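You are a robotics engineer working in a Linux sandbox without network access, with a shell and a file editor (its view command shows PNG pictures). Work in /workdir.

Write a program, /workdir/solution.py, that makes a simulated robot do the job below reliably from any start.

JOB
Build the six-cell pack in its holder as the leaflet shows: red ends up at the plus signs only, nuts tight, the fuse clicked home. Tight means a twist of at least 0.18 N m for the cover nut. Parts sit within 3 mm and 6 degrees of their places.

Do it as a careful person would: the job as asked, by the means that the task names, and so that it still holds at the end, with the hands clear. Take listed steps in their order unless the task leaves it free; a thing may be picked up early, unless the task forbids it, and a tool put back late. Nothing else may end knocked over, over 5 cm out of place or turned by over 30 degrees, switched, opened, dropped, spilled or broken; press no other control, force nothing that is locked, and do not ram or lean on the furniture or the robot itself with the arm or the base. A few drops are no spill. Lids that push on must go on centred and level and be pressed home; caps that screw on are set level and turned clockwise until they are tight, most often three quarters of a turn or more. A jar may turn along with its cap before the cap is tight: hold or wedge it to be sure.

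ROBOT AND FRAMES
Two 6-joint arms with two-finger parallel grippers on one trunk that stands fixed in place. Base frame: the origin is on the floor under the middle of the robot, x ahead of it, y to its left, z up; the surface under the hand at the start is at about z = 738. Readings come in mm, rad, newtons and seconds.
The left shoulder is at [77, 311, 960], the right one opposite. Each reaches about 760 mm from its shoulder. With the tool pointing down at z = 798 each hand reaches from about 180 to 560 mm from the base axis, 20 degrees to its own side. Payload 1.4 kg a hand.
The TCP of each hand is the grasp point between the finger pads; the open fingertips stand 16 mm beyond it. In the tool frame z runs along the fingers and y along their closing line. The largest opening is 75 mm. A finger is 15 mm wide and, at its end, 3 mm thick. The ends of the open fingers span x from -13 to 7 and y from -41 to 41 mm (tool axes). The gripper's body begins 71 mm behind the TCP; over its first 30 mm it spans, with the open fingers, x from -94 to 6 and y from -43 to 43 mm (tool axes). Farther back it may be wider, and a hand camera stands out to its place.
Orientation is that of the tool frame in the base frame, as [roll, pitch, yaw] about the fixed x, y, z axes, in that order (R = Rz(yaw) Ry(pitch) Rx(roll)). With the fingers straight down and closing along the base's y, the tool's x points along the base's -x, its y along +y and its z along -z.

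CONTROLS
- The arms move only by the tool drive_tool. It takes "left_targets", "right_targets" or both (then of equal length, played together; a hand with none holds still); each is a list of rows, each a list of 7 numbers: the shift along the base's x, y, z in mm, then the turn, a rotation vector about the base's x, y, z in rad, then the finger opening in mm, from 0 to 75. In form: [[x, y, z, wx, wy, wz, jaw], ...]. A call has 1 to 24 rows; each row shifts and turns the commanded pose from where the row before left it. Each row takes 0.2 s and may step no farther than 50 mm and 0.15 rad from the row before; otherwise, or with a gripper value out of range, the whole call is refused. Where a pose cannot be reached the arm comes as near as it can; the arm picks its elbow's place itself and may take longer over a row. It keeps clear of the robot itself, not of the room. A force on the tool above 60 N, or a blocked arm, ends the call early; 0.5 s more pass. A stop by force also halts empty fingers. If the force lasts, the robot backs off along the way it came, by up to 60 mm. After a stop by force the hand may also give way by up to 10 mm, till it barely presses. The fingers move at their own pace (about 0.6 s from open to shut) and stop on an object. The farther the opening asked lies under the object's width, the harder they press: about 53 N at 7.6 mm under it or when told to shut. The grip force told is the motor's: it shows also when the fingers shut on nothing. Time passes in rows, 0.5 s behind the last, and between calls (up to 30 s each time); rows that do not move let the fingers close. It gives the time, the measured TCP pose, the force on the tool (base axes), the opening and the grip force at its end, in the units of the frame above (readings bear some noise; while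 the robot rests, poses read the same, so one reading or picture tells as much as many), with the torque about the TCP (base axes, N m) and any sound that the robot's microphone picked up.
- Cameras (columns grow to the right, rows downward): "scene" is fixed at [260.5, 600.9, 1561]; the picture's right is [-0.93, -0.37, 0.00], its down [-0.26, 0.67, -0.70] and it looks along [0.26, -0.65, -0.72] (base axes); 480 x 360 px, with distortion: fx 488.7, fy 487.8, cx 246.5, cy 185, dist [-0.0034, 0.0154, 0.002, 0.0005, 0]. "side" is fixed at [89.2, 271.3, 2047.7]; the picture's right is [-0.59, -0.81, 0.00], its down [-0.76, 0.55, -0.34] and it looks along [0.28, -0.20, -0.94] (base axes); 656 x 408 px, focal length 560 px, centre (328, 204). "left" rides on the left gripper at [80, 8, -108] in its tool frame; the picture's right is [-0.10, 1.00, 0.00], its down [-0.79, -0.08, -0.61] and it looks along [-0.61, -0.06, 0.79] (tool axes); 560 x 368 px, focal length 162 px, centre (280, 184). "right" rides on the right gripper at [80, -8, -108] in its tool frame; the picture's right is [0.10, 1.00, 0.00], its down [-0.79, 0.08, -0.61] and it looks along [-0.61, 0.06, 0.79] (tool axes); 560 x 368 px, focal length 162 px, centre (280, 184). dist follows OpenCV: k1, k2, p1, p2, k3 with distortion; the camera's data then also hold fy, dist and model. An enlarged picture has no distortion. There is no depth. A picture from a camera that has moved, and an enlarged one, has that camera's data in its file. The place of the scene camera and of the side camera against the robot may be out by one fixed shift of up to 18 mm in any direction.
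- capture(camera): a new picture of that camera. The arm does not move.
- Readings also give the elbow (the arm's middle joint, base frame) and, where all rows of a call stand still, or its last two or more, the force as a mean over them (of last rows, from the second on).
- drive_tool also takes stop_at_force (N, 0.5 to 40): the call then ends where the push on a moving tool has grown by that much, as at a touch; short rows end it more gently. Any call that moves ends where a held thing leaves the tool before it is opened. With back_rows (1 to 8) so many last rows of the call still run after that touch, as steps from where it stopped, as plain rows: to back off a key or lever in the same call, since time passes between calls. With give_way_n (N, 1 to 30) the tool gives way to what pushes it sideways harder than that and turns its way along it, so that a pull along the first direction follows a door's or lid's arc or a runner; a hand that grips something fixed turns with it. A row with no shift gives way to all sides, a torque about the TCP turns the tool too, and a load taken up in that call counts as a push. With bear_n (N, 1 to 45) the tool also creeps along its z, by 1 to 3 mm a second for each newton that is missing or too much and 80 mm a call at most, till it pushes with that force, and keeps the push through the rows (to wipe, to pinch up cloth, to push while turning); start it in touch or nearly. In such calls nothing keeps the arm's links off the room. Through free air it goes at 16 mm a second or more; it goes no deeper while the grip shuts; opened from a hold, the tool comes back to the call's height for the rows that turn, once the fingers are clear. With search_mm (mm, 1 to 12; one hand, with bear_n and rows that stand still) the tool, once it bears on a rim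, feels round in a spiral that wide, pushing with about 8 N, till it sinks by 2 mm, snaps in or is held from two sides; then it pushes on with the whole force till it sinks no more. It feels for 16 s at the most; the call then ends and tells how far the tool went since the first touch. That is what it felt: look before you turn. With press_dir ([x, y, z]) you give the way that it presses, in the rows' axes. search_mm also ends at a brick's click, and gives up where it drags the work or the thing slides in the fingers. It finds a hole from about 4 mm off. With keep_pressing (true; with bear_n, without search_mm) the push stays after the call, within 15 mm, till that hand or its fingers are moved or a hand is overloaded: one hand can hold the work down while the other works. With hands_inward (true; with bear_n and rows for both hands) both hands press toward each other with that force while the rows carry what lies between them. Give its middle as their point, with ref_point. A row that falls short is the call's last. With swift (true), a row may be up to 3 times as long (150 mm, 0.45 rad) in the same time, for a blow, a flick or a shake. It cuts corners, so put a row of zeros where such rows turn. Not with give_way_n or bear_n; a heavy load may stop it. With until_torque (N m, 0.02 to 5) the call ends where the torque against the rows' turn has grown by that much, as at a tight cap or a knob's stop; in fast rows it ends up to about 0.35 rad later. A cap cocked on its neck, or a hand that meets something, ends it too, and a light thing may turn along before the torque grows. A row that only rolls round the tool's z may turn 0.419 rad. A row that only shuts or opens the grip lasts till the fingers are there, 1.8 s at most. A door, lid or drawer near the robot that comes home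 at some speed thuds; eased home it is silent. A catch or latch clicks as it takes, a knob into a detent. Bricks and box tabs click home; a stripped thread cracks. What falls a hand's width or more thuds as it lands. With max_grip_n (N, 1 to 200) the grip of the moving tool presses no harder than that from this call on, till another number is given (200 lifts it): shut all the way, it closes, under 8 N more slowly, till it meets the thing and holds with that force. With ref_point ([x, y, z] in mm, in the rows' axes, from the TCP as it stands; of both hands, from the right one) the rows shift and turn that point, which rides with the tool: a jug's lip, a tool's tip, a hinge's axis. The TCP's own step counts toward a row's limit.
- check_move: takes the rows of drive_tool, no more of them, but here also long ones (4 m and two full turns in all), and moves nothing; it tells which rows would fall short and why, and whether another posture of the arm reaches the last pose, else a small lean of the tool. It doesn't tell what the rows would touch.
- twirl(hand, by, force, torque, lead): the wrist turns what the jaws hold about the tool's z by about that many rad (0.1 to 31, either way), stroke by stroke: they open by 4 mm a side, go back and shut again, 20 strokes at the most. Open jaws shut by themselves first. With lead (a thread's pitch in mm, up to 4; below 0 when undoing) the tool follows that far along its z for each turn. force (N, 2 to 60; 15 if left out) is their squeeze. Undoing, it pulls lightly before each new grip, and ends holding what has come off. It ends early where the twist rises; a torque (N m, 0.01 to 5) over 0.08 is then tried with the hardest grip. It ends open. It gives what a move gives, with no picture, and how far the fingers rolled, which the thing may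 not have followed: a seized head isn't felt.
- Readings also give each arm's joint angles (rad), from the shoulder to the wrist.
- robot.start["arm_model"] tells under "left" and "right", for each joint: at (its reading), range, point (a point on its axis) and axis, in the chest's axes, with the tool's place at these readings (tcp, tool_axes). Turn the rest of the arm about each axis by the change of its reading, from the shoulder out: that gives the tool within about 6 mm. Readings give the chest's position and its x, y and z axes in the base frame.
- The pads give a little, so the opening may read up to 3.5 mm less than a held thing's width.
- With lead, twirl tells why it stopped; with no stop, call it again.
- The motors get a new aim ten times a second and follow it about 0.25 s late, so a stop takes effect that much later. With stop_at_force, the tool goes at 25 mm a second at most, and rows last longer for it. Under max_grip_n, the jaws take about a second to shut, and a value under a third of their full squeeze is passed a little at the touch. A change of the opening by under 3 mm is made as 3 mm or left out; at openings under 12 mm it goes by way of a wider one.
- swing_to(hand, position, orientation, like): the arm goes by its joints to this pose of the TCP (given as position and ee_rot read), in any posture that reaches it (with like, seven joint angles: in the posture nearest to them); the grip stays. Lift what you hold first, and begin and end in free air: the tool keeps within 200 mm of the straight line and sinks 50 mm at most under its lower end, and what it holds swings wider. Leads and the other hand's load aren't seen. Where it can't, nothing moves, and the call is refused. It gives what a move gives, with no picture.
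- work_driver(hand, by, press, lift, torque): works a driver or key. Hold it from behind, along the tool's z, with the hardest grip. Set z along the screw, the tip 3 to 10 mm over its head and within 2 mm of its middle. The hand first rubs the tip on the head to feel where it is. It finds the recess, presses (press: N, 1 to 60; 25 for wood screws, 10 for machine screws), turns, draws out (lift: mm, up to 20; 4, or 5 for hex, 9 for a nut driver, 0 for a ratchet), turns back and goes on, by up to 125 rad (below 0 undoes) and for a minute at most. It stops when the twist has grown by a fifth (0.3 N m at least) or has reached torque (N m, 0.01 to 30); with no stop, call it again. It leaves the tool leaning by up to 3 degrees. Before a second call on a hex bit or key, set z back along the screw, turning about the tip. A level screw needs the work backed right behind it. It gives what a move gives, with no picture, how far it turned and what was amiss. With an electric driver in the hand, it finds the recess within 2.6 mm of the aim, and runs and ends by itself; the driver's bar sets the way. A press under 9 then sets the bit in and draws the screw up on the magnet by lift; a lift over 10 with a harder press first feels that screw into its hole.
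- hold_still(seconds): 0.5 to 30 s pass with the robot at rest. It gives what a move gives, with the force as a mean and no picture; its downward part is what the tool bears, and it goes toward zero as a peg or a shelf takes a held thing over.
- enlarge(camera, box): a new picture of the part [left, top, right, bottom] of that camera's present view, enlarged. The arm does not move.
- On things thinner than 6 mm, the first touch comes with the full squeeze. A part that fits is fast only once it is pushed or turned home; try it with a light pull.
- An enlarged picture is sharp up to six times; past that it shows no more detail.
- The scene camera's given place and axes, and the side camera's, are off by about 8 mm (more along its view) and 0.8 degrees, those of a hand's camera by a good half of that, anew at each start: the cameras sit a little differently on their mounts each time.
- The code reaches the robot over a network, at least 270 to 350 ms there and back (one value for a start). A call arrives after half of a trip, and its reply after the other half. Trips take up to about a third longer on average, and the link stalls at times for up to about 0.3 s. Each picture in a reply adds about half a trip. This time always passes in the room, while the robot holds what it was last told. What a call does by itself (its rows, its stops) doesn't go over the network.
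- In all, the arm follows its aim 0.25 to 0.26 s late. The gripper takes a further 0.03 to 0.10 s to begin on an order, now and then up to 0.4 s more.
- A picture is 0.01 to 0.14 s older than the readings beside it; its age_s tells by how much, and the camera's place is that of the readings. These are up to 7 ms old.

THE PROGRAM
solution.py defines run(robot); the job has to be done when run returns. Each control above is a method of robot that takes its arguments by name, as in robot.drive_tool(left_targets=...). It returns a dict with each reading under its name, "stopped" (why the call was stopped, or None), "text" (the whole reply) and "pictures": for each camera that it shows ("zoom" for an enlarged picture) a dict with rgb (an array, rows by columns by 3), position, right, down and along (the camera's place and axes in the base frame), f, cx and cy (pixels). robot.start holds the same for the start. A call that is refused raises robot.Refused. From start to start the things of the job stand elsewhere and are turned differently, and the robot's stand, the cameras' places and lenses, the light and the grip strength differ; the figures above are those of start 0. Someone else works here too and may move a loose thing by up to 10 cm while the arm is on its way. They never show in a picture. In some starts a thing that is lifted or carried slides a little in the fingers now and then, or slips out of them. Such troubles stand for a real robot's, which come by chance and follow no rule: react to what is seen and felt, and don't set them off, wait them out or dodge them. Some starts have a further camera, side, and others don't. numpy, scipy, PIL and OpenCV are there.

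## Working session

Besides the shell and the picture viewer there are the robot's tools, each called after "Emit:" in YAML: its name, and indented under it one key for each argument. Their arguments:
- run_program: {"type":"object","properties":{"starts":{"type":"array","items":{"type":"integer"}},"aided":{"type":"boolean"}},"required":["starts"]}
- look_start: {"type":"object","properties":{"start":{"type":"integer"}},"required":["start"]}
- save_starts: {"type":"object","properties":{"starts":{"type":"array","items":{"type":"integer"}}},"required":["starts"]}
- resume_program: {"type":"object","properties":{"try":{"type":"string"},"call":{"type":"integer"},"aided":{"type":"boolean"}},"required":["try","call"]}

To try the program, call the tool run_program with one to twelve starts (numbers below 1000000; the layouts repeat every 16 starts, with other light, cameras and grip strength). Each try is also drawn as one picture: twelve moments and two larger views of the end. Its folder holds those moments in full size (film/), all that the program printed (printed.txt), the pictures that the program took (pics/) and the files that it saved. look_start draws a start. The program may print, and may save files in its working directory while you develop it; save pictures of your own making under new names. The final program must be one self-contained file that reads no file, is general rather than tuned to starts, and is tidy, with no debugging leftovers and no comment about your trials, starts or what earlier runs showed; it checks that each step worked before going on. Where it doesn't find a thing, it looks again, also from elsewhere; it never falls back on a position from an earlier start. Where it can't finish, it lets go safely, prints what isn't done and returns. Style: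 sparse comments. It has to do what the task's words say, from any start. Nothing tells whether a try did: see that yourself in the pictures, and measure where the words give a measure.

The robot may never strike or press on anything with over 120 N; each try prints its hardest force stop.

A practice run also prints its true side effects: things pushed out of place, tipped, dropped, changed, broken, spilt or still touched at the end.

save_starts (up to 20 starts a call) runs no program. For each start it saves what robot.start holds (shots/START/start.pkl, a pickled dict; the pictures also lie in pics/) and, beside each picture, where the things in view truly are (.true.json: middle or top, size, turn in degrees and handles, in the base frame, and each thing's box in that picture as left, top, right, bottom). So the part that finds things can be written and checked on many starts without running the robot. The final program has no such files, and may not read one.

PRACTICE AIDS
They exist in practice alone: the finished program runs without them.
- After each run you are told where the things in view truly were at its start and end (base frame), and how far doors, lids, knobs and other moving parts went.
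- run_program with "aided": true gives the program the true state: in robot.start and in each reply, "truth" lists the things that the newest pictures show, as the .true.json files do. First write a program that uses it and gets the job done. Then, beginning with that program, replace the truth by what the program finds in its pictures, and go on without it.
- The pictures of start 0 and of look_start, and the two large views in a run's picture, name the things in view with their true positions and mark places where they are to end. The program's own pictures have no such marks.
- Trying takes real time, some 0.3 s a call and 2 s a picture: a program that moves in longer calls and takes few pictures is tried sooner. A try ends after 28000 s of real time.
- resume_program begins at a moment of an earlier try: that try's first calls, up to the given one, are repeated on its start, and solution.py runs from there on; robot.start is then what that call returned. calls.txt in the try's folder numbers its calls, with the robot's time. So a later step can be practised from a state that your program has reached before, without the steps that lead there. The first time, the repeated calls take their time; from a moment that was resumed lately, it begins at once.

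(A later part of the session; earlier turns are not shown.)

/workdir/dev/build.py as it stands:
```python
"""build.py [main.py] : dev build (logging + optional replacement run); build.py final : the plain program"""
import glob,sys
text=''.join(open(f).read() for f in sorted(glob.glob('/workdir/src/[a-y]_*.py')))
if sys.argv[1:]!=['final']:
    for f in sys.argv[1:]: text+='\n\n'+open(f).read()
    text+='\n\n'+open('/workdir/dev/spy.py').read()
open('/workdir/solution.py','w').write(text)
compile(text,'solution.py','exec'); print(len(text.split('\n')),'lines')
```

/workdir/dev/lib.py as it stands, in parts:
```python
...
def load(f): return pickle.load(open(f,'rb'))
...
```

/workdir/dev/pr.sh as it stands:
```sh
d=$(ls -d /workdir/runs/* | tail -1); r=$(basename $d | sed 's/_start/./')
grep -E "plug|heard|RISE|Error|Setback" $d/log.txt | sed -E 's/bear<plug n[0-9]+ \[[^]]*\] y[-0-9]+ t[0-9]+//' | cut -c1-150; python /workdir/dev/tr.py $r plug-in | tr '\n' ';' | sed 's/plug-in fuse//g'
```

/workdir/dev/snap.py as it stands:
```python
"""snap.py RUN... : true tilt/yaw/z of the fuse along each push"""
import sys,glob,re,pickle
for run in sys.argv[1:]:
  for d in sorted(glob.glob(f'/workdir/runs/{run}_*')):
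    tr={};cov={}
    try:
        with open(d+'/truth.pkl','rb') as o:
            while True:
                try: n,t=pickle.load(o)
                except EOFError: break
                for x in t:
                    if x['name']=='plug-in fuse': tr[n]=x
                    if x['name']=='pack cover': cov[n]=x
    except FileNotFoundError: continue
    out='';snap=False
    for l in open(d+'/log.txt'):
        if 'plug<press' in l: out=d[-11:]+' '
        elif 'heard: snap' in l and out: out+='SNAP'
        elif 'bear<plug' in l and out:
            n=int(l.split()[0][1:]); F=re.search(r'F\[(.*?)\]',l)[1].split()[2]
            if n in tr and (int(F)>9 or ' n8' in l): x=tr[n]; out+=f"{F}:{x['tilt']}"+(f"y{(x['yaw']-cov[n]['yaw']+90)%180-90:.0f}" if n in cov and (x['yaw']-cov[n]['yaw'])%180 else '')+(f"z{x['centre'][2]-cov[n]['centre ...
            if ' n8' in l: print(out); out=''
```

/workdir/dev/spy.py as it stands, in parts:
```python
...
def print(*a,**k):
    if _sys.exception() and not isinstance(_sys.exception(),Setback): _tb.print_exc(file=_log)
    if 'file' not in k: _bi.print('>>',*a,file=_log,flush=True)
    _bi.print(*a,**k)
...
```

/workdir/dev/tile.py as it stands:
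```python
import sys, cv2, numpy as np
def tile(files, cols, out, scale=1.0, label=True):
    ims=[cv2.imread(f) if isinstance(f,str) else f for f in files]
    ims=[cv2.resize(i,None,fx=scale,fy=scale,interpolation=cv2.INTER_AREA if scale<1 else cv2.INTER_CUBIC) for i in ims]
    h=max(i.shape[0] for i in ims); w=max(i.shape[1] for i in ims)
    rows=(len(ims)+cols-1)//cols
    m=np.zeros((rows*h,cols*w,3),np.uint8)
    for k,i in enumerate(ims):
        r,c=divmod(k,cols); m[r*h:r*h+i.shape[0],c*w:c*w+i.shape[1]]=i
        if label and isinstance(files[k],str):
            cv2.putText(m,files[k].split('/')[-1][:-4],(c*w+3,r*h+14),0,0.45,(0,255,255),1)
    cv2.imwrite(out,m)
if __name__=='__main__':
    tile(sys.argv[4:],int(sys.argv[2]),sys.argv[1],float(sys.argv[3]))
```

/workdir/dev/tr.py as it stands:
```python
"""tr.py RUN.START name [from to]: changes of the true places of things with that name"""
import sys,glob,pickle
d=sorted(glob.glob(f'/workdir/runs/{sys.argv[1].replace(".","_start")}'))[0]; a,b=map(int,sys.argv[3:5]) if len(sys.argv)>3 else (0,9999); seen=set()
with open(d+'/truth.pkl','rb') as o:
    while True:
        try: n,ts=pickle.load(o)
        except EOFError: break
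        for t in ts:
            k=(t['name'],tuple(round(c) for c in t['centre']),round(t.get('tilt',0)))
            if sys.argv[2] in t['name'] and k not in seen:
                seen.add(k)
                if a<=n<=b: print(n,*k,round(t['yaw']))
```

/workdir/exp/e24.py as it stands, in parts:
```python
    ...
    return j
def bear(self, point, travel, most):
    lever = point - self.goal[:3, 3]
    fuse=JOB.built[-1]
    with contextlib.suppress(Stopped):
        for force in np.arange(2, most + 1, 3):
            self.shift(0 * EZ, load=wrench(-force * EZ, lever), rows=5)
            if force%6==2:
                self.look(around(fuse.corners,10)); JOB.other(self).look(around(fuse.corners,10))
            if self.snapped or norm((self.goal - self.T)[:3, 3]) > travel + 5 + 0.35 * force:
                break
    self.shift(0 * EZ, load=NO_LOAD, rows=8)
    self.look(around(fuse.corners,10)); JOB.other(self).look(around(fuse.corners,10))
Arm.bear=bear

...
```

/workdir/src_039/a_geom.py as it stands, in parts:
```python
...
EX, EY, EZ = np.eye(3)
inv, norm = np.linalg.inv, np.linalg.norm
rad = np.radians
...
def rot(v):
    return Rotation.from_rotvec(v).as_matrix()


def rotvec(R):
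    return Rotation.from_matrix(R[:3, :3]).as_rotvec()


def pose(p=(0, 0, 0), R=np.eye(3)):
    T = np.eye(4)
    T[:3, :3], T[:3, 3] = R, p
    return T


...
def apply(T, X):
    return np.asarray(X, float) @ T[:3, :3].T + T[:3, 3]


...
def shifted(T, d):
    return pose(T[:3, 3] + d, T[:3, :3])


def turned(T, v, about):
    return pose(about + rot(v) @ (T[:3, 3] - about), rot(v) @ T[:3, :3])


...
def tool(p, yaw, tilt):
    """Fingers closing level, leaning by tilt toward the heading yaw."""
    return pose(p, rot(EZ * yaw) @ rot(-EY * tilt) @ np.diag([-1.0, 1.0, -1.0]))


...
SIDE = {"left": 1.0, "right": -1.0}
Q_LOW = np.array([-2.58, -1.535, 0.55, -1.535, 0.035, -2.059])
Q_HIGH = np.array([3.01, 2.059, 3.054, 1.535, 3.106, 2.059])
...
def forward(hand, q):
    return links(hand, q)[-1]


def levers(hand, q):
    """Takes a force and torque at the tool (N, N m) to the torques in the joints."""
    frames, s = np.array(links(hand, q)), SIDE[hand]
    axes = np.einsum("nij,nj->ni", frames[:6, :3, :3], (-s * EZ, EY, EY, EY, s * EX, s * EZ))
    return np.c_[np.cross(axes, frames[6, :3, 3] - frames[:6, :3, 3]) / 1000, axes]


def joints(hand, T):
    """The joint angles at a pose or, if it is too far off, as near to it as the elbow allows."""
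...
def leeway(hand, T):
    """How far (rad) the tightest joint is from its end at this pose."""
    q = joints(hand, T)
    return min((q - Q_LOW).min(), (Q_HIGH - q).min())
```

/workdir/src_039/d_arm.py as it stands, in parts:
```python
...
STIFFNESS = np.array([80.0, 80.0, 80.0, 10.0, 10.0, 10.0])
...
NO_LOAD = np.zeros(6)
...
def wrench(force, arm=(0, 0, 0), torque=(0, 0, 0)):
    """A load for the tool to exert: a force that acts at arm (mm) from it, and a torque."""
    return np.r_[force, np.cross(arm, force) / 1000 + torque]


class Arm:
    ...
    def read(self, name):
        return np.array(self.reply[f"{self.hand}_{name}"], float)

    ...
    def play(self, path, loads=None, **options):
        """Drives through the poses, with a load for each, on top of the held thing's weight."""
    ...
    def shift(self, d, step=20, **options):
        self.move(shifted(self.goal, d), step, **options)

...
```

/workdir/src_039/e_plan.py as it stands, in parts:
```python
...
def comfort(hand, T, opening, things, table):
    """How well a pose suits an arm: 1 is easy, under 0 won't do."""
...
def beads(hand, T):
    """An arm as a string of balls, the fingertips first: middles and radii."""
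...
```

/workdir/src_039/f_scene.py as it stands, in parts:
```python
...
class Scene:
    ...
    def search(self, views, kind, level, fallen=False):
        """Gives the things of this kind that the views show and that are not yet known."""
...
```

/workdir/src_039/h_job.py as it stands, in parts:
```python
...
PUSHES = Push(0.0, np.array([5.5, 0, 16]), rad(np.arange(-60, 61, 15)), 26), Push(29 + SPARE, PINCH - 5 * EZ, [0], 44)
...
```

Emit:
resume_program:
  try: "039_start105"
  call: 878
  aided: true

```text
start 105: the program ran to its end; ended at 1573 s after 33 calls; force stops 0; side effects: cp cover is still touched; cp fuse is still touched; picture: runs/044_start105/film.png
truly, at the start (base frame, mm): round cell middle [470.0, 75.0, 773.0], turned 178.0 degrees; round cell middle [541.0, 72.0, 773.0], turned 178.0 degrees; round cell middle [409.0, 112.0, 767.0], turned 104.0 degrees; round cell middle [613.0, 70.0, 773.0], turned 178.0 degrees; round cell middle [550.0, 138.0, 767.0], turned -98.0 degrees; round cell middle [649.0, 68.0, 773.0], turned 178.0 degrees; contact board middle [358.0, -176.0, 736.0], turned 173.0 degrees; pack cover middle [663.0, -62.0, 765.0], turned 131.0 degrees; cover nut middle [584.0, -272.0, 738.0], turned -161.0 degrees; cover nut middle [547.0, -358.0, 738.0], turned 167.0 degrees; plug-in fuse middle [344.0, -59.0, 736.0], turned -110.0 degrees; fuse block middle [480.0, -4.0, 741.0], turned -95.0 degrees; cell block middle [559.0, 72.0, 745.0], turned -2.0 degrees; cell case middle [548.0, -140.0, 789.0], turned -95.0 degrees
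truly, at the end (base frame, mm): round cell middle [539.0, -109.0, 780.0], turned -140.0 degrees; round cell middle [563.0, -111.0, 780.0], turned 176.0 degrees; round cell middle [560.0, -160.0, 780.0], turned 162.0 degrees; round cell middle [535.0, -158.0, 780.0], turned -137.0 degrees; round cell middle [537.0, -134.0, 780.0], turned 143.0 degrees; contact board middle [550.0, -135.0, 819.0], turned -95.0 degrees; pack cover middle [550.0, -135.0, 804.0], turned -95.0 degrees; cover nut middle [553.0, -89.0, 831.0], turned -170.0 degrees; cover nut middle [545.0, -181.0, 831.0], turned 145.0 degrees; plug-in fuse middle [550.0, -134.0, 848.0], turned 84.0 degrees; cell case middle [549.0, -140.0, 789.0], turned -95.0 degrees; fuse block middle [480.0, -4.0, 741.0], turned -95.0 degrees; cell block middle [556.0, 72.0, 745.0], turned -2.0 degrees; leaflet middle [854.0, -139.0, 865.0], turned -100.0 degrees
```

```bash
cd /workdir && cat runs/044_start105/log.txt | cut -c1-200; python dev/tr.py 044.105 plug-in | tr '\n' ';' | sed 's/plug-in fuse//g'
```

```text
[ 544.7 -149.5  857.9] y-6 t14 [ 544.7 -149.5  857.9] [178.8  13.7 173.8] F[-5  0  6] M[-0.34  0.3   0.01] w31.5/58
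[{'name': 'plug-in fuse', 'centre': [549.0, -134.0, 847.0], 'size': [29.0, 9.0, 32.0], 'yaw': 84.0, 'tilt': 3, 'foot_top_z': [831.0, 864.0]}, {'name': 'fuse block', 'centre': [480.0, -4.0, 741.0], 'si
#862 r <module><run n5 [ 544.7 -149.5  857.9] y-6 t14 miss[ 0.3 -0.1 -0.4] F[-5 -2  7] M[ 0.01 -0.02  0.04] w31.5/58 {'load': -2.0}
#864 r <module><run n5 [ 544.7 -149.5  857.9] y-6 t14 miss[ 0.3  0.8 -1. ] F[-12  -5   9] M[ 0.21 -0.11 -0.02] w31.5/58 {'load': -5.0}
#866 r <module><run n5 [ 544.7 -149.5  857.9] y-6 t14 miss[ 0.3 -0.2 -1.8] F[ 0 -1 15] M[-0.2   0.33  0.07] w31.5/58 {'load': -8.0}
#868 r <module><run n5 [ 544.7 -149.5  857.9] y-6 t14 miss[ 0.3  0.8 -2.5] F[-1  0 16] M[-0.07  0.01  0.05] w31.5/58 {'load': -11.0}
#870 r <module><run n5 [ 544.7 -149.5  857.9] y-6 t14 miss[ 1.1  0.5 -3.5] F[-5 -2 18] M[0.04 0.04 0.06] w31.5/58 {'load': -14.0}
#872 r <module><run n5 [ 544.7 -149.5  857.9] y-6 t14 miss[ 0.4 -0.2 -4.4] F[-2  0 21] M[-0.17  0.21  0.1 ] w31.5/58 {'load': -17.0}
#874 r <module><run n5 [ 544.7 -149.5  857.9] y-6 t14 miss[ 0.7 -0.2 -5.1] F[-4 -2 23] M[-0.22  0.19  0.05] w31.5/58 {'load': -20.0}
#876 r <module><run n5 [ 544.7 -149.5  857.9] y-6 t14 miss[-1.2 -0.4 -7.7] F[ 0  0 27] M[-0.45  0.42  0.03] w31.5/58 {'load': -23.0}
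#878 r <module><run n5 [ 544.7 -149.5  857.9] y-6 t14 miss[ -2.5   0.1 -12.9] F[-6 -2 27] M[-0.16  0.16  0.16] w31.5/58 {'load': -26.0}
#880 r <module><run n5 [ 544.7 -149.5  857.9] y-6 t14 miss[ -2.2  -0.1 -13.9] F[-2 -1 30] M[-0.14  0.15  0.04] w31.5/58 {'load': -29.0}
#882 r <module><run n5 [ 544.7 -149.5  857.9] y-6 t14 miss[ -2.3   0.5 -14.8] F[-2 -2 32] M[-0.11  0.04  0.12] w31.5/58 {'load': -32.0}
#884 r <module><run n5 [ 544.7 -149.5  857.9] y-6 t14 miss[ -2.   -0.9 -16.1] F[-7 -3 34] M[-0.15  0.02  0.09] w31.5/58 {'load': -35.0}
#886 r <module><run n5 [ 544.7 -149.5  857.9] y-6 t14 miss[ -2.3  -0.8 -17. ] F[-8 -3 38] M[-0.3   0.28  0.01] w31.5/58 {'load': -38.0}
#888 r <module><run n5 [ 544.7 -149.5  857.9] y-6 t14 miss[ -2.7   0.3 -17.7] F[-10  -3  41] M[-0.28  0.19  0.03] w31.5/58 {'load': -41.0}
#890 r <module><run n5 [ 544.7 -149.5  857.9] y-6 t14 miss[ -2.9   0.  -18.6] F[-5 -3 42] M[-0.26  0.13  0.07] w31.5/58 {'load': -44.0}
#892 r run<run n8 [ 544.7 -149.5  857.9] y-6 t14 miss[ 0.3 -1.  -0.3] F[-7 -3  6] M[-0.32  0.1   0.05] w31.5/59 
calls 893 real 164.41 cpu 1.2
861  (549, -134, 847) 3 84;862  (550, -134, 847) 3 84;864  (550, -134, 848) 3 84;
```

```bash
cd /workdir
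for r in 037_start53 037_start57 038_start54 038_start79 036_start56 038_start66; do echo "== $r"; grep -v "^  @\|GAUGE" runs/$r/log.txt | awk '/PICK fuse/{f=1} f' | grep -B1 -A6 "stopped in row" | cut -c1-235 | tail -9; done
```

```text
== 037_start53
--
#835 r bear<plug n5 [494.6  41.8 859.5] y2 t78 miss[ 1.  -1.3 -7.1] F[-12  -9  32] M[ 0.2  -0.11  0.91] w28.2/60 {'load': -23.0}
   NOTE 836 heard: snap stopped in row 5 (right hand): the arm was blocked; the commanded pose is now the measured one
#836 r bear<plug n5 [494.6  41.8 859.5] y2 t78 miss[ 2.1 -0.3  2.5] F[-5 -4  3] M[0.1  0.06 0.01] w28.3/60 
#837 r bear<plug n8 [496.6  41.5 862.1] y0 t79 miss[ 0.2  0.8 -0.1] F[-4 -3  2] M[ 0.12 -0.08  0.07] w28.3/60 
#838 r insert<step n1 [496.6  41.5 862.1] y0 t79 miss[ 0.2  0.8 -0.1] F[-5 -3  2] M[ 0.13 -0.07  0.06] w28.3/60 
#839 r let_go<insert grip 38 F[-3 -2  2] M[ 0.01 -0.05 -0.05] w38.2/0
#840 r let_go<insert n4 [496.6  41.5 907.1] y0 t79 miss[ -3.8  -1.1 -19.6] F[ 0  0 -4] M[ 0.04 -0.08  0.06] w38.2/0 
   RISE fuse 3.37
== 037_start57
--
#796 r bear<plug n5 [ 522.1 -147.9  855.1] y-6 t79 miss[  0.9   1.4 -12.8] F[-10  -2  28] M[-0.23  0.06 -0.1 ] w27.9/58 {'load': -20.0}
   NOTE 797 heard: snap stopped in row 5 (right hand): the arm was blocked; the commanded pose is now the measured one
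#797 r bear<plug n5 [ 522.1 -147.9  855.1] y-6 t79 miss[ 3.7 -0.2 -0.3] F[-1 -2  3] M[ 0.03 -0.11 -0.01] w27.9/58 
#798 r bear<plug n8 [ 525.8 -148.1  854.8] y-8 t78 miss[0.8 0.4 1.4] F[-6 -2  4] M[-0.02 -0.05 -0.03] w27.9/58 
#799 r insert<step n1 [ 525.8 -148.1  854.8] y-8 t78 miss[0.8 0.4 1.4] F[-6 -3  5] M[-0.03 -0.04  0.03] w27.9/58 
#800 r let_go<insert grip 38 F[-4 -2  3] M[ 0.   -0.07  0.03] w37.8/0
#801 r let_go<insert n4 [ 525.8 -148.1  899.8] y-8 t78 miss[ -5.1   0.9 -20.5] F[ 3  1 -4] M[ 0.01 -0.1   0.06] w37.8/0 
   RISE fuse 3.1
== 038_start54
--
#832 l bear<plug n5 [480.6 103.8 861.6] y10 t73 miss[-10.4  -4.2 -13.9] F[-3  1 27] M[-0.11 -0.39 -0.15] w28.1/55 {'load': -29.0}
   NOTE 833 heard: snap stopped in row 5 (left hand): the arm was blocked; the commanded pose is now the measured one
#833 l bear<plug n5 [480.6 103.8 861.6] y10 t73 miss[-4.1 -2.1 -0.4] F[-3  4  5] M[ 0.01  0.08 -0.39] w28.1/55 
#834 l bear<plug n8 [476.5 101.7 861.2] y8 t73 miss[ 0.6 -1.   1.2] F[-5  5  4] M[ 0.07  0.08 -0.36] w28.1/55 
#835 l insert<step n1 [476.5 101.7 861.2] y8 t73 miss[ 0.6 -1.   1.2] F[-5  4  5] M[ 0.06  0.1  -0.35] w28.1/56 
   NOTE 836 left hand out of reach, approached as far as the arm can: row 1 (row 1: the arm can't take that pose from this posture; short by 0.0 mm and 0.087 rad)
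>> fuse: the left arm fell short
#837 r cross<park n21 [ 250. -400.  950.] y-10 t-0 miss[ 4.9  0.5 -1.4] F[ 1 -1  0] M[-0.02  0.02  0.02] w74.8/0 
== 038_start79
#745 r bear<plug n5 [527.4 -27.2 860.5] y5 t73 miss[-10.2   3.6  -8.9] F[-6  0 25] M[ 0.04 -0.22 -0.25] w28.1/55 {'load': -23.0}
   NOTE 746 stopped in row 5 (right hand): the arm was blocked; the commanded pose is now the measured one
#746 r bear<plug n5 [527.4 -27.2 860.5] y5 t73 miss[-0.7  9.  19.9] F[-1 -2  5] M[ 0.05  0.14 -0.05] w28.1/55 
#747 r bear<plug n8 [526.7 -18.2 880.4] y4 t77 miss[-2.3 -1.9 -9.7] F[-3 -1  2] M[ 0.07 -0.09 -0.06] w28.1/56 
#750 r insert<step n1 [526.7 -18.2 878.7] y4 t77 miss[-3.  -0.1 -7.8] F[2 0 1] M[ 0.   -0.05  0.02] w28.1/56 
#756 r feed<insert n6 [522.4 -18.5 870.7] y2 t72 miss[ 4.8 -0.1  1.4] F[-1  0  4] M[ 0.   -0.02  0.06] w28.1/55 
#759 r feed<insert n2 [519.  -21.1 869.4] y1 t71 miss[6.6 3.2 2.5] F[0 0 2] M[ 0.04 -0.07  0.04] w28.1/55 
#762 r feed<insert n2 [516.1 -23.8 868.1] y2 t71 miss[ 4.7  3.8 -0.7] F[3 3 1] M[ 0.02 -0.06 -0.1 ] w28.1/55 
== 036_start56
#1116 r bear<plug n5 [587.3 -17.8 874.4] y1 t45 miss[ -5.6  -2.1 -12.6] F[-1  0 24] M[-0.01 -0.17 -0.03] w28.3/57 {'load': -26.0}
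   NOTE 1117 heard: snap stopped in row 5 (right hand): the arm was blocked; the commanded pose is now the measured one
#1117 r bear<plug n5 [587.3 -17.8 874.4] y1 t45 miss[ 0.5  1.7 -0.1] F[-5 -5  0] M[ 0.01 -0.06 -0.02] w28.3/57 
#1118 r bear<plug n8 [587.8 -16.  874.4] y2 t46 miss[-0.4 -0.2 -0. ] F[-7 -5  1] M[-0.06 -0.11  0.01] w28.3/57 
#1119 r press<finish grip 40 F[-1  1  0] M[ 0.02 -0.06 -0.03] w40.2/0
#1120 r press<finish n6 [587.8 -16.  921.9] y2 t46 miss[ -8.5  -3.6 -21.2] F[ 0 -1 -2] M[ 0.01 -0.05 -0.02] w40.2/0 
#1121 r press<finish grip 50 F[1 1 0] M[-0.01 -0.05 -0.04] w50.4/0
   RISE fuse 1.15
== 038_start66
#684 l bear<plug n5 [502.5  25.  864.1] y-6 t20 miss[-4.6  1.  -2.5] F[-2  0 21] M[0.   0.01 0.01] w28.1/50 {'load': -23.0}
   NOTE 685 heard: snap stopped in row 5 (left hand): the force on the tool passed its limit at 60 N (the readings are from after the stop); the commanded pose is now the measured one
#685 l bear<plug n5 [502.5  25.  864.1] y-6 t20 miss[-0.9 -0.3  0.2] F[ 4 -2  3] M[ 0.03 -0.06  0.01] w28.1/50 
#686 l bear<plug n8 [501.6  24.7 864.3] y-6 t19 miss[ 0.1  0.1 -0.2] F[ 3 -2  2] M[ 0.02  0.   -0.01] w28.1/50 
#687 l press<finish grip 40 F[0 0 2] M[ 0.07 -0.02  0.  ] w40.0/0
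#688 l press<finish n6 [501.6  24.7 911.8] y-6 t19 miss[-2.8  4.8 -5.8] F[-11   7  -2] M[ 0.  -0.1  0. ] w40.0/0 
#689 l press<finish grip 50 F[-2  3 -1] M[ 0.   -0.02 -0.01] w50.2/0
   RISE fuse 0.94
```

```bash
cd /workdir
cat > dev/aim.py <<'E'
"""aim.py RUN : my aim against the reading at the ends of crossings, by the kind of the last stop"""
from lib import *
import collections
S=collections.defaultdict(list)
for run in sys.argv[1:]:
  for d in sorted(glob.glob(f'/workdir/runs/{run}_*')):
    ends={int(l.split()[0][1:]) for l in open(d+'/log.txt') if ' cross<' in l and l[0]=='#'}
    st=load(d+'/start.pkl')
    rd=lambda r,h: pose(r[h+'_position'],Rotation.from_euler('xyz',r[h+'_ee_rot']).as_matrix())
    aim={h:rd(st,h) for h in SIDE}; last={h:'start' for h in SIDE}; seg=collections.defaultdict(list)
    with open(d+'/rows.pkl','rb') as o:
        while True:
            try: n,k,r=pickle.load(o)
            except EOFError: break
            h='left' if 'left_targets' in k else 'right'
            for row in k[h+'_targets']: aim[h]=pose(aim[h][:3,3]+row[:3],rot(np.array(row[3:6]))@aim[h][:3,:3])
            if r['stopped'] or 'out of reach' in r['text']:
                aim[h]=rd(r,h); t=r['stopped'] or 'reach'; last[h]=next(w for w in('torque','blocked','60 N','left the','reach','') if w in t)+f' {n}'
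            elif n in ends: seg[h,last[h]].append(np.r_[(rd(r,h)-aim[h])[:3,3],np.degrees(rotvec(rd(r,h)@inv(aim[h])))])
    for (h,l),v in seg.items():
        m=np.mean(v,0); S[l.rsplit(' ',1)[0]].append((round(norm(m[:3]),1),round(norm(m[3:]),1)))
for k,v in S.items():
    v=np.array(v); print(k,len(v),'median',np.median(v,0),'90%',np.percentile(v,90,axis=0),'max',v.max(0))
E
cd dev; python aim.py 036 037 038
```

```text
start 72 median [1.  0.2] 90% [1.7 0.3] max [3.7 0.4]
torque 70 median [2.2 0.5] 90% [3.62 0.81] max [4.7 1. ]
60 N 2 median [5.25 0.9 ] 90% [8.73 1.46] max [9.6 1.6]
blocked 4 median [18.4   4.25] 90% [27.78  6.47] max [31.5  7.4]
left the 5 median [1.  0.2] 90% [1.28 0.2 ] max [1.4 0.2]
reach 2 median [12.4  0.2] 90% [20.32  0.28] max [22.3  0.3]
```

```bash
cd /workdir/dev && sed -e "s/m=np.mean(v,0); S\[l.rsplit(' ',1)\[0\]\].append((round(norm(m\[:3\]),1),round(norm(m\[3:\]),1)))/S[l.rsplit(' ',1)[0]]+=[(round(norm(m[:3]),1),round(norm(m[3:]),1)) for m in v]/" -e "s/'90%',np.percentile(v,90,axis=0)/'90,99',np.percentile(v,(90,99),axis=0).ravel()/" aim.py > aim2.py && python aim2.py 036 037 038
python - <<'E'
from lib import *
for d in ['037_start53','037_start57','038_start54','038_start79','036_start56']:
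    d='/workdir/runs/'+d; st=load(d+'/start.pkl')
    rd=lambda r,h: pose(r[h+'_position'],Rotation.from_euler('xyz',r[h+'_ee_rot']).as_matrix())
    aim={h:rd(st,h) for h in SIDE}; prev=None
    with open(d+'/rows.pkl','rb') as o:
        while True:
            try: n,k,r=pickle.load(o)
            except EOFError: break
            h='left' if 'left_targets' in k else 'right'; a0=aim[h]
            for row in k[h+'_targets']: aim[h]=pose(aim[h][:3,3]+row[:3],rot(np.array(row[3:6]))@aim[h][:3,:3])
            if r['stopped'] and 'blocked' in r['stopped']:
                R=rd(prev,h); print(d[-11:],n,'before',round(norm((a0-R)[:3,3])),np.round(joints(h,a0)-joints(h,R),2),'at',round(norm((aim[h]-R)[:3,3])),np.round(joints(h,aim[h])-joints(h,R),2))
            if r['stopped'] or 'out of reach' in r['text']:
                if 'out of reach' in r['text']: print(d[-11:],n,[l for l in r['text'].split('\n') if 'reach' in l])
                aim[h]=rd(r,h)
            prev=r
E
grep -h "out of reach" ../runs/03[3-8]*/log.txt | cut -c1-330
```

```text
start 1817 median [2.6 0.4] 90,99 [5.3 0.9 9.5 1.5] max [14.   2.1]
torque 292 median [2.95 0.6 ] 90,99 [4.69 1.   6.5  1.4 ] max [7.7 1.6]
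60 N 10 median [1.8 0.5] 90,99 [3.75 0.88 9.02 1.53] max [9.6 1.6]
blocked 5 median [18.   4.3] 90,99 [26.54  6.2  31.    7.28] max [31.5  7.4]
left the 67 median [2.5 0.3] 90,99 [4.6  0.7  6.43 1.2 ] max [6.5 1.2]
reach 13 median [4.7 0.4] 90,99 [23.36  0.78 23.75  0.98] max [23.8  1. ]
037_start53 790 before 195 [-0.01  0.16  0.08  0.41 -0.08  0.03] at 220 [-0.01  0.18  0.1   0.46 -0.1   0.03]
037_start53 803 before 195 [-0.01  0.14  0.14  0.35 -0.11  0.05] at 220 [-0.01  0.16  0.15  0.41 -0.12  0.05]
037_start53 836 before 191 [-0.01  0.12  0.17  0.3  -0.12  0.09] at 216 [-0.01  0.14  0.18  0.36 -0.13  0.09]
037_start57 403 ['right hand out of reach, approached as far as the arm can: row 2 (row 2: the arm would meet the other arm; short by 3.0 mm and 0.0 rad)']
037_start57 785 before 195 [-0.    0.13  0.09  0.45 -0.04  0.  ] at 220 [-0.    0.14  0.1   0.51 -0.05  0.  ]
037_start57 797 before 170 [-0.01  0.1   0.13  0.32 -0.08  0.02] at 196 [-0.01  0.11  0.14  0.38 -0.09  0.02]
038_start54 833 before 195 [-0.01  0.14  0.11  0.45 -0.09 -0.  ] at 216 [-0.01  0.16  0.12  0.5  -0.11 -0.  ]
038_start54 836 ["left hand out of reach, approached as far as the arm can: row 1 (row 1: the arm can't take that pose from this posture; short by 0.0 mm and 0.087 rad)"]
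038_start79 746 before 209 [-0.02  0.15  0.09  0.44 -0.09  0.02] at 235 [-0.02  0.17  0.1   0.5  -0.1   0.02]
036_start56 1117 before 202 [-0.    0.18  0.12  0.31 -0.09  0.01] at 223 [-0.    0.2   0.13  0.35 -0.1   0.01]
   NOTE 712 right hand out of reach, approached as far as the arm can: row 4 (row 4: joint 4 at its end (1 is at the shoulder); short by 10.0 mm and 0.035 rad)
   NOTE 403 right hand out of reach, approached as far as the arm can: row 2 (row 2: the arm would meet the other arm; short by 3.0 mm and 0.0 rad)
   NOTE 836 left hand out of reach, approached as far as the arm can: row 1 (row 1: the arm can't take that pose from this posture; short by 0.0 mm and 0.087 rad)
```

```bash
cd /workdir; python - <<'E'
s=open('exp/e24.py').read()
a,b=s.index('def bear'),s.index('Arm.bear=bear')
s=s[:a]+'''def bear(self, point, travel, most):
    lever = point - self.goal[:3, 3]
    with contextlib.suppress(Stopped):
        for force in np.arange(2, most + 1, 3):
            self.shift(0 * EZ, load=wrench(-force * EZ, lever), rows=5)
            if force > 10 and not self.snapped: exec(open('/workdir/exp/extra.txt').read(),{**globals(),**locals()})
            if self.snapped or norm((self.goal - self.T)[:3, 3]) > travel + 5 + 0.35 * force:
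                break
    self.shift(0 * EZ, load=NO_LOAD, rows=8)
'''+s[b:]
open('exp/e26.py','w').write(s)
E
echo "dict(jaw=40,point=PUSHES[1].point,grip=True)" > exp/args.txt
echo "self.shift(0*EZ,rows=24)" > exp/extra.txt
sed -i 's/"plug|heard/"plug|module|wiggle|heard/' dev/pr.sh
python dev/build.py exp/e26.py
```

```text
1910 lines
```

Emit:
resume_program:
  try: "039_start105"
  call: 860
  aided: true

```text
start 105: the program ran to its end; ended at 1577 s after 34 calls; force stops 0; side effects: none; picture: runs/045_start105/film.png
truly, at the start (base frame, mm): round cell middle [470.0, 75.0, 773.0], turned 178.0 degrees; round cell middle [541.0, 72.0, 773.0], turned 178.0 degrees; round cell middle [409.0, 112.0, 767.0], turned 104.0 degrees; round cell middle [613.0, 70.0, 773.0], turned 178.0 degrees; round cell middle [550.0, 138.0, 767.0], turned -98.0 degrees; round cell middle [649.0, 68.0, 773.0], turned 178.0 degrees; contact board middle [358.0, -176.0, 736.0], turned 173.0 degrees; pack cover middle [663.0, -62.0, 765.0], turned 131.0 degrees; cover nut middle [584.0, -272.0, 738.0], turned -161.0 degrees; cover nut middle [547.0, -358.0, 738.0], turned 167.0 degrees; plug-in fuse middle [344.0, -59.0, 736.0], turned -110.0 degrees; fuse block middle [480.0, -4.0, 741.0], turned -95.0 degrees; cell block middle [559.0, 72.0, 745.0], turned -2.0 degrees; cell case middle [548.0, -140.0, 789.0], turned -95.0 degrees
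truly, at the end (base frame, mm): round cell middle [538.0, -109.0, 780.0], turned -140.0 degrees; round cell middle [563.0, -112.0, 780.0], turned 176.0 degrees; round cell middle [559.0, -160.0, 780.0], turned 162.0 degrees; round cell middle [535.0, -158.0, 780.0], turned -137.0 degrees; round cell middle [537.0, -134.0, 780.0], turned 143.0 degrees; contact board middle [549.0, -135.0, 819.0], turned -95.0 degrees; pack cover middle [549.0, -135.0, 804.0], turned -95.0 degrees; cover nut middle [553.0, -90.0, 832.0], turned -170.0 degrees; cover nut middle [544.0, -181.0, 832.0], turned 145.0 degrees; plug-in fuse middle [549.0, -135.0, 843.0], turned 85.0 degrees; cell case middle [548.0, -140.0, 789.0], turned -95.0 degrees; cell block middle [556.0, 72.0, 745.0], turned -2.0 degrees; fuse block middle [480.0, -4.0, 741.0], turned -95.0 degrees; leaflet middle [854.0, -139.0, 865.0], turned -100.0 degrees
```

```bash
cd /workdir && sh dev/pr.sh | tail -12; cat > exp/extra.txt <<'E'
G=self.goal
self.play([turned(G, G[:3,0]*rad(2.5)*np.sin(t), point) for t in np.linspace(0,4*np.pi,17)[1:]])
E
```

```text
#881 r <module><bear n24 [ 543.1 -150.2  869.1] y-7 t15 miss[-1.5 -0.4  0.5] F[ 1  0 12] M[-0.1   0.1   0.01] w28.1/58 {'load': -14.0}
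#882 r  miss[-1.9  0.7 -0.1] F[ 4  1 17] M[-0.18  0.17  0.04] w28.1/58 {'load': -17.0}
#883 r <module><bear n24 [ 543.1 -150.2  869.1] y-7 t15 miss[-1.9  0.2 -0.4] F[ 0  0 15] M[-0.13  0.09  0.01] w28.1/58 {'load': -17.0}
#884 r  miss[-1.8  0.1 -1. ] F[-1  0 19] M[-0.13  0.13  0.02] w28.1/58 {'load': -20.0}
#885 r <module><bear n24 [ 543.1 -150.2  869.1] y-7 t15 miss[-1.9  0.1 -1.2] F[-2  0 18] M[-0.12  0.13  0.01] w28.1/58 {'load': -20.0}
#886 r  miss[-2.  -0.  -2.1] F[-3 -1 21] M[-0.2   0.14  0.02] w28.1/58 {'load': -23.0}
#887 r <module><bear n24 [ 543.1 -150.2  869.1] y-7 t15 miss[-1.9  0.  -2.2] F[-2  0 20] M[-0.13  0.05  0.  ] w28.1/58 {'load': -23.0}
   NOTE 888 heard: snap
#888 r  miss[-3.7 -0.5 -8.4] F[-3 -1 22] M[-0.14  0.1  -0.05] w28.1/58 {'load': -26.0}
#889 r  miss[-0.8 -0.4  0.3] F[-6 -2  0] M[ 0.02 -0.07  0.05] w28.1/59 
   RISE fuse -0.38
861  (549, -133, 847) 6 84;873  (549, -135, 847) 0 85;875  (549, -135, 847) 1 85;888  (549, -135, 842) 0 85;889  (549, -135, 843) 0 85;
```

Emit:
resume_program:
  try: "039_start105"
  call: 860
  aided: true

```text
start 105: the program ran to its end; ended at 1580 s after 37 calls; force stops 0; side effects: none; picture: runs/046_start105/film.png
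truly, at the start (base frame, mm): round cell middle [470.0, 75.0, 773.0], turned 178.0 degrees; round cell middle [541.0, 72.0, 773.0], turned 178.0 degrees; round cell middle [409.0, 112.0, 767.0], turned 104.0 degrees; round cell middle [613.0, 70.0, 773.0], turned 178.0 degrees; round cell middle [550.0, 138.0, 767.0], turned -98.0 degrees; round cell middle [649.0, 68.0, 773.0], turned 178.0 degrees; contact board middle [358.0, -176.0, 736.0], turned 173.0 degrees; pack cover middle [663.0, -62.0, 765.0], turned 131.0 degrees; cover nut middle [584.0, -272.0, 738.0], turned -161.0 degrees; cover nut middle [547.0, -358.0, 738.0], turned 167.0 degrees; plug-in fuse middle [344.0, -59.0, 736.0], turned -110.0 degrees; fuse block middle [480.0, -4.0, 741.0], turned -95.0 degrees; cell block middle [559.0, 72.0, 745.0], turned -2.0 degrees; cell case middle [548.0, -140.0, 789.0], turned -95.0 degrees
truly, at the end (base frame, mm): round cell middle [538.0, -109.0, 780.0], turned -140.0 degrees; round cell middle [563.0, -112.0, 780.0], turned 176.0 degrees; round cell middle [559.0, -160.0, 780.0], turned 162.0 degrees; round cell middle [534.0, -158.0, 780.0], turned -137.0 degrees; round cell middle [536.0, -134.0, 780.0], turned 143.0 degrees; contact board middle [549.0, -135.0, 819.0], turned -95.0 degrees; pack cover middle [549.0, -135.0, 804.0], turned -95.0 degrees; cover nut middle [552.0, -90.0, 832.0], turned -170.0 degrees; cover nut middle [544.0, -181.0, 832.0], turned 145.0 degrees; plug-in fuse middle [549.0, -135.0, 843.0], turned 85.0 degrees; cell case middle [548.0, -140.0, 789.0], turned -95.0 degrees; cell block middle [556.0, 72.0, 745.0], turned -2.0 degrees; fuse block middle [480.0, -4.0, 741.0], turned -95.0 degrees; leaflet middle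 [854.0, -139.0, 865.0], turned -100.0 degrees
```

```bash
cd /workdir && sh dev/pr.sh | tail -12
```

```text
#884 r  miss[-2.4  0.5 -1.7] F[ 1  0 19] M[-0.1   0.16  0.04] w28.1/58 {'load': -20.0}
#885 r <module><bear n16 [ 543.1 -150.1  867.9] y-7 t15 miss[-2.1  0.4 -2.1] F[-6 -3 18] M[-0.13  0.1   0.05] w28.1/57 {'load': -20.0}
#886 r  miss[-2.5  0.5 -3.2] F[-2  0 22] M[-0.12  0.14  0.03] w28.1/58 {'load': -23.0}
#887 r <module><bear n16 [ 543.1 -150.1  867.9] y-7 t15 miss[-2.7  0.7 -3.4] F[-3 -2 20] M[-0.06  0.13  0.02] w28.1/58 {'load': -23.0}
#888 r  miss[-4.1 -0.6 -5.6] F[-2  0 23] M[-0.14  0.15  0.03] w28.1/58 {'load': -26.0}
#889 r <module><bear n16 [ 543.1 -150.1  867.9] y-7 t15 miss[-4.4  0.5 -5.4] F[-3 -1 22] M[-0.14  0.13  0.03] w28.1/58 {'load': -26.0}
#890 r  miss[-4.6  0.2 -6.6] F[-2 -2 25] M[-0.11  0.09  0.04] w28.1/58 {'load': -29.0}
   NOTE 891 heard: snap
#891 r <module><bear n16 [ 543.1 -150.1  867.9] y-7 t15 miss[ -4.8  -1.2 -10.7] F[-4 -2 25] M[0.04 0.16 0.  ] w28.1/58 {'load': -29.0}
#892 r  miss[-0.7 -0.7  0. ] F[8 4 0] M[0.05 0.02 0.01] w28.1/58 
   RISE fuse 1.19
861  (549, -133, 847) 6 84;873  (549, -134, 847) 1 85;879  (549, -135, 847) 0 85;883  (549, -135, 847) 1 85;889  (549, -135, 846) 1 85;891  (549, -135, 842) 0 85;892  (549, -135, 843) 0 85;
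```

```bash
cd /workdir; for d in runs/03[2-8]_*; do l=$(grep -h "plug<press" $d/log.txt | head -1 | sed -E 's/.*n[0-9]+ (\[[^]]*\] y[-0-9]+ t[0-9]+).*/\1/'); [ -n "$l" ] && echo "$(( ${d##*start} % 16 )) $l"; done | sort -n | uniq -w2; cat dev/allplan.py | head -30; python - <<'E'
import json,glob
for s in range(16):
    for f in glob.glob(f'/workdir/shots/{s}/**/*.true.json',recursive=True):
        d=json.load(open(f)); d=d['things'] if isinstance(d,dict) and 'things' in d else d
        c=[x for x in d if 'case' in x['name']]
        if c: print(s,c[0].get('centre'),end='; '); break
E
```

```text
0 [527.6 -74.2 867.1] y-7 t25
1 [553.4  65.  876.5] y7 t30
2 [502.5  25.  864.1] y-6 t20
3 [531.8  73.5 859.4] y-0 t20
4 [498.9  98.5 870.6] y8 t15
5 [506.9  40.  866.8] y5 t24
6 [497.6 104.7 871.6] y6 t10
8 [587.3 -17.8 874.4] y1 t45
9 [ 543.9 -151.8  871.5] y-6 t15
10 [521.1  73.4 875.1] y-2 t20
11 [510.1 -97.  865.2] y-3 t15
12 [540.8 -26.2 870. ] y-3 t35
13 [511.3  79.  861.9] y5 t20
14 [557.7  52.6 874. ] y6 t35
15 [536.6 -24.4 865.6] y-1 t30
from plan import *
for s in sys.argv[1:]:
    j=state(s,0); out=''; t=time.time()
    for n in range(11):
        try: p,k=dry(j,n,True); out+=f" {p.arm.hand[0]}{p.ease:.1f}/{showtool(p.goal@p.grasp).split('t')[1]}{'*'*(k-1)}"
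        except Setback as e: out+=f' FAIL{n}'; break
    print(s,out,f'{time.time()-t:.0f}s',flush=True)
0 [530.0, -80.0, 795.0]; 1 [561.0, 51.0, 802.0]; 2 [506.0, 21.0, 790.0]; 3 [529.0, 59.0, 787.0]; 4 [507.0, 75.0, 794.0]; 7 [505.0, -126.0, 791.0]; 9 [548.0, -140.0, 789.0]; 11 [509.0, -101.0, 792.0]; 13 [515.0, 78.0, 787.0]; 14 [569.0, 34.0, 800.0]; 
```

```bash
cd /workdir/dev && python - <<'E'
from lib import *
for p in [(590,-18,872),(560,52,872),(543,-26,868)]:
  for hand in SIDE:
    out=''
    for t in range(15,55,5):
        T=tool(p,0,rad(t))@pose(-PUSHES[1].point); q=joints(hand,T)
        if leeway(hand,T)<0.03: continue
        lever=apply(T,PUSHES[1].point)-T[:3,3]
        F=next((f for f in range(10,70) if norm((forward(hand,np.clip(q+levers(hand,q)@wrench(-f*EZ,lever)/STIFFNESS,Q_LOW,Q_HIGH))-T)[:3,3])-0.4*f>205),70)
        out+=f" t{t}:{F}N(e{comfort(hand,T,47,[],738):.1f} q{q[2]:.2f} l{leeway(hand,shifted(T,50*EZ)):.2f})"
    print(p,hand,out)
E
```

```text
(590, -18, 872) left  t45:27N(e0.6 q0.87 l0.10) t50:26N(e1.2 q1.06 l0.36)
(590, -18, 872) right  t35:33N(e-1.0 q0.61 l-0.02) t40:30N(e0.8 q0.90 l0.12) t45:28N(e1.3 q1.09 l0.39) t50:26N(e1.5 q1.25 l0.57)
(560, 52, 872) left  t25:43N(e-1.0 q0.68 l-0.02) t30:38N(e0.9 q0.94 l0.16) t35:35N(e1.4 q1.13 l0.41) t40:32N(e1.5 q1.29 l0.60) t45:29N(e1.5 q1.43 l0.76) t50:28N(e1.5 q1.55 l0.90)
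(560, 52, 872) right  t40:31N(e-1.0 q0.60 l-0.02) t45:28N(e0.7 q0.87 l0.10) t50:27N(e1.2 q1.05 l0.35)
(543, -26, 868) left  t35:34N(e-1.0 q0.81 l-0.02) t40:32N(e1.2 q1.02 l0.29) t45:29N(e1.4 q1.18 l0.49) t50:28N(e1.5 q1.31 l0.65)
(543, -26, 868) right  t25:43N(e-1.0 q0.71 l-0.02) t30:39N(e1.0 q0.96 l0.19) t35:35N(e1.4 q1.14 l0.43) t40:32N(e1.5 q1.30 l0.61) t45:30N(e1.5 q1.43 l0.76) t50:28N(e1.5 q1.54 l0.89)
```

```bash
cd /workdir && grep -v "^  @" runs/037_start57/log.txt | grep -B12 -A8 "NOTE 403" | cut -c1-170; d=$(grep -l "joint 4 at its end" runs/03[3-8]*/log.txt); echo $d;  grep -v "^  @" $d | grep -B4 -A8 "joint 4 at its end" | cut -c1-170; cat runs/039_start107/printed.txt; cat runs/039_start110/printed.txt
```

```text
#381 l cross<park n26 [250. 400. 950.] y10 t-0 miss[5.8 3.6 2.8] F[2 0 0] M[-0.02 -0.03  0.01] w75.0/0 
#383 r cross<travel n28 [ 527.8 -374.6  809.2] y-15 t20 miss[3.1 0.8 5.2] F[2 0 2] M[ 0.02  0.05 -0.01] w38.1/0 
#385 r pick<fetch n4 [ 523.7 -375.7  779.2] y-15 t20 miss[3.2 2.  7.1] F[-5  2  1] M[-0.01 -0.02  0.01] w38.1/0 
#386 r trim<pick n1 [ 523.7 -375.7  779.2] y-15 t20 miss[-0.8 -0.1 -0.8] F[0 0 0] M[0.05 0.01 0.01] w38.1/0 
#388 r pick<fetch n3 [ 523.2 -375.8  755.9] y-15 t20 miss[-0.4 -0.7  0. ] F[-4  0  1] M[ 0.   -0.02 -0.04] w38.1/0 
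#389 r pick<fetch grip 0 F[-2  1  0] M[ 0.02 -0.03 -0.01] w16.8/58
#390 r pick<fetch n5 [ 523.2 -375.8  795.9] y-15 t20 miss[-2.8 -0.  -7.2] F[ 3  0 -2] M[0.05 0.02 0.  ] w16.8/58 
#392 r cross<travel n15 [ 527.8 -198.8  876.4] y23 t20 miss[ 0.2 -1.5 -1.7] F[4 0 2] M[0.   0.05 0.  ] w16.8/58 
#394 l cross<watchers n29 [372.9 -98.6 960.2] y0 t45 miss[ 1.8 -2.5  8. ] F[-3  6 -2] M[ 0.06  0.02 -0.04] w75.0/0 
   GAUGE [  1.9   1.4 109.8] [ 0.6 -0.1 -0.5] hold [ 2.6 -0.3 19.5] [-160.3   -0.4   89.8]
#400 r feed<insert n3 [ 527.1 -198.3  865.5] y23 t19 miss[ 1.  -1.   2.9] F[-2 -2  0] M[0.   0.01 0.01] w16.8/58 
   GAUGE [  0.7   1.  104.2] [ 0.2  0.7 -0.2] hold [ 2.6 -0.2 19.6] [-160.3   -0.1   89.8]
   NOTE 403 right hand out of reach, approached as far as the arm can: row 2 (row 2: the arm would meet the other arm; short by 3.0 mm and 0.0 rad)
#403 r feed<insert n2 [ 526.3 -197.4  859.7] y23 t18 miss[ 1.8 -1.9  8.9] F[-1  0  0] M[-0.01  0.03  0.01] w16.8/58 
>> nut: the right arm fell short
#405 l cross<park n29 [250. 400. 950.] y10 t-0 miss[6.5 3.6 2.2] F[2 0 1] M[ 0.01 -0.02  0.02] w75.0/0 
#406 r withdraw<recover n5 [ 528.1 -199.3  869.6] y23 t19 miss[ 0.1 -0.2 -1. ] F[0 0 0] M[-0.02  0.   -0.01] w16.8/58 
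#408 r cross<travel n32 [ 290.1 -295.8  807.9] y-90 t20 miss[ 0.9  1.7 -0.7] F[2 1 1] M[-0.06  0.08  0.02] w16.8/58 
#410 r set_down<withdraw n6 [ 290.1 -295.8  766. ] y-90 t19 miss[ 0.3  1.4 -2.1] F[1 0 2] M[-0.01  0.01 -0.07] w16.8/58 
#411 r trim<set_down n1 [ 290.1 -295.8  766. ] y-90 t19 miss[-0.4  0.  -1.7] F[ 0  2 -1] M[ 0.   -0.01 -0.05] w16.8/58 
#412 r trim<set_down n1 [ 290.1 -295.8  766. ] y-90 t19 miss[-1.9  0.4 -0.9] F[ 2  0 -2] M[0.06 0.01 0.02] w16.8/58 
runs/033_start28/log.txt
#708 l tighten<finish n5 [538.7  18.6 900.9] y30 t45 miss[ 1.3  1.9 -0.3] F[-7  7 -2] M[-0.03 -0.06  0.05] w28.6/0 
STEP 10 call 708 t=1334/1051 cpu 88
PICK fuse right ease 1.51 w29 sw0 x0 from [330.6  54.8 759.8] y134 t-19 to [528.3 -23.3 865.6] y-3 t75
#710 l cross<park n27 [250. 400. 950.] y10 t-0 miss[1.9 1.1 0.8] F[1 0 0] M[ 0.   -0.03 -0.02] w28.6/0 
   NOTE 712 right hand out of reach, approached as far as the arm can: row 4 (row 4: joint 4 at its end (1 is at the shoulder); short by 10.0 mm and 0.035 rad)
#712 r cross<travel n37 [331.3  55.5 811.5] y134 t-19 miss[ 26.8 -39.5  98.3] F[-1 -2  0] M[ 0.02  0.04 -0.01] w39.6/0 
>> fuse: the right arm fell short
#714 r cross<park n31 [ 250. -400.  950.] y-10 t-0 miss[ 0.7  0.2 -2.4] F[0 0 0] M[0.   0.03 0.02] w39.6/0 
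#716 r cross<travel n26 [538.6 -24.1 920.2] y-3 t30 miss[ 1.8 -1.4 -1.5] F[-3 -1 -1] M[ 0.02 -0.02  0.04] w50.6/0 
#719 r cross<overlook n18 [ 300. -230. 1060.] y10 t20 miss[ 2.7 -0.3 -1.8] F[-2  0 -3] M[-0.02 -0.03 -0.04] w50.6/0 
#720 r overlook<survey grip 75 F[1 1 0] M[ 0.03  0.   -0.01] w74.8/0
#721 l cross<overlook n12 [ 300.  230. 1060.] y-10 t20 miss[ 0.7  0.8 -2.2] F[1 0 0] M[-0.04  0.03 -0.03] w28.6/0 
#722 l overlook<survey grip 75 F[0 0 0] M[-0.01 -0.01  0.  ] w75.0/0
cover: the cover is not in its place
nut: the nut is not in its place
nut: the right arm fell short
nut: the right arm fell short
The pack is built.
cover: the cover is not in its place
nut: the nut is not in its place
The pack is built.
```

```bash
cd /workdir/dev && cat > vant.py <<'E'
from lib import *
import re
rows=[]
def P(l):
    m=re.search(r'n\d+ \[(.*?)\] y(-?\d+) t(-?\d+)',l); return tool(np.array(m[1].split(),float),rad(float(m[2])),rad(float(m[3])))
H={'l':'left','r':'right'}
for d in sorted(glob.glob('/workdir/runs/03[3-8]_*')):
    last={}
    for l in open(d+'/log.txt'):
        if l.startswith('STEP'): step=int(l.split()[1])
        if l[0]=='#' and re.search(r' n\d+ \[',l):
            h=H[l.split()[1]]; last[h]=P(l)
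            if 'cross<watchers' in l:
                w='left' if h=='right' else 'right'; a,b=beads(h,last[h]),beads(w,shifted(last[w],-15*EZ))
                D=norm(a[0][:,None]-b[0],axis=2)-a[1][:,None]-b[1]
                rows.append((round(D.min()),np.unravel_index(D.argmin(),D.shape),d[-11:],step,h,last[h],last[w]))
rows.sort(key=lambda r:r[0]); pickle.dump(rows,open('/workdir/out/vant.pkl','wb'))
print(len(rows),np.percentile([r[0] for r in rows],(0,5,10,25,50,75)))
for r in rows[:22]: print(r[0],[int(x) for x in r[1]],*r[2:5],r[5][:3,3],r[6][:3,3])
E
python vant.py; grep -n "enlarge\|drive" ../runs/039_start107/calls.txt | wc -l
```

```text
322 [40.   48.   48.1  52.   56.   62.75]
40 [2, 6] 038_start59 8 left [329.3 -82.3 960.3] [ 503.  -144.2  876.6]
40 [2, 5] 038_start82 8 left [338.2  28.3 962.9] [494.3 -24.7 874.1]
41 [2, 3] 034_start21 10 right [392.2 -83.8 962.9] [507.5  41.3 897.8]
41 [2, 6] 037_start57 8 left [372.9 -98.6 960.2] [ 527.8 -198.8  876.4]
43 [2, 3] 035_start31 0 left [425.3 124.3 963.5] [533.4 -22.3 932.9]
45 [2, 2] 033_start28 7 left [373.9  10.2 918.3] [543.2 -30.3 916.2]
46 [2, 3] 033_start26 9 right [391.8  -0.9 967.3] [519.1 120.6 884.2]
46 [2, 3] 034_start27 7 left [389.8  34.3 959.7] [507.4 -95.1 932.1]
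46 [0, 2] 037_start57 9 left [511.4  24.5 934.9] [ 539.7 -112.5  875.1]
46 [0, 2] 038_start66 9 left [480.3 201.1 938.1] [507.   64.2 872.6]
47 [2, 2] 033_start25 7 left [ 361.4 -105.6  918.7] [ 535.4 -155.6  911.3]
47 [0, 2] 034_start30 9 left [585.9 224.2 947.9] [546.9  95.4 879.8]
47 [2, 2] 036_start47 7 left [368.5  15.  911.4] [538.3 -26.7 908.7]
47 [2, 3] 037_start88 7 left [491.2 162.9 970.6] [584.5 -15.8 939. ]
47 [0, 2] 038_start65 6 right [478.4 -50.8 952.8] [553.7  67.2 887. ]
47 [0, 2] 038_start65 9 left [588.3 227.9 971. ] [545.1 105.  885.2]
48 [2, 2] 033_start17 7 right [527.4 -84.9 944.6] [553.9  68.8 921. ]
48 [0, 2] 033_start21 9 left [562.  208.8 965.7] [499.5  84.1 882.2]
48 [2, 5] 033_start23 8 left [346.4 -79.4 961.2] [ 495.7 -178.4  876.6]
48 [2, 3] 033_start24 8 left [451.6  62.4 970.9] [587.  -61.9 883.5]
48 [2, 2] 033_start26 7 right [466.3 -67.9 941.9] [523.2  77.7 918.9]
48 [0, 2] 034_start15 10 left [460.6 135.2 961.2] [524.  -23.4 889. ]
852
```

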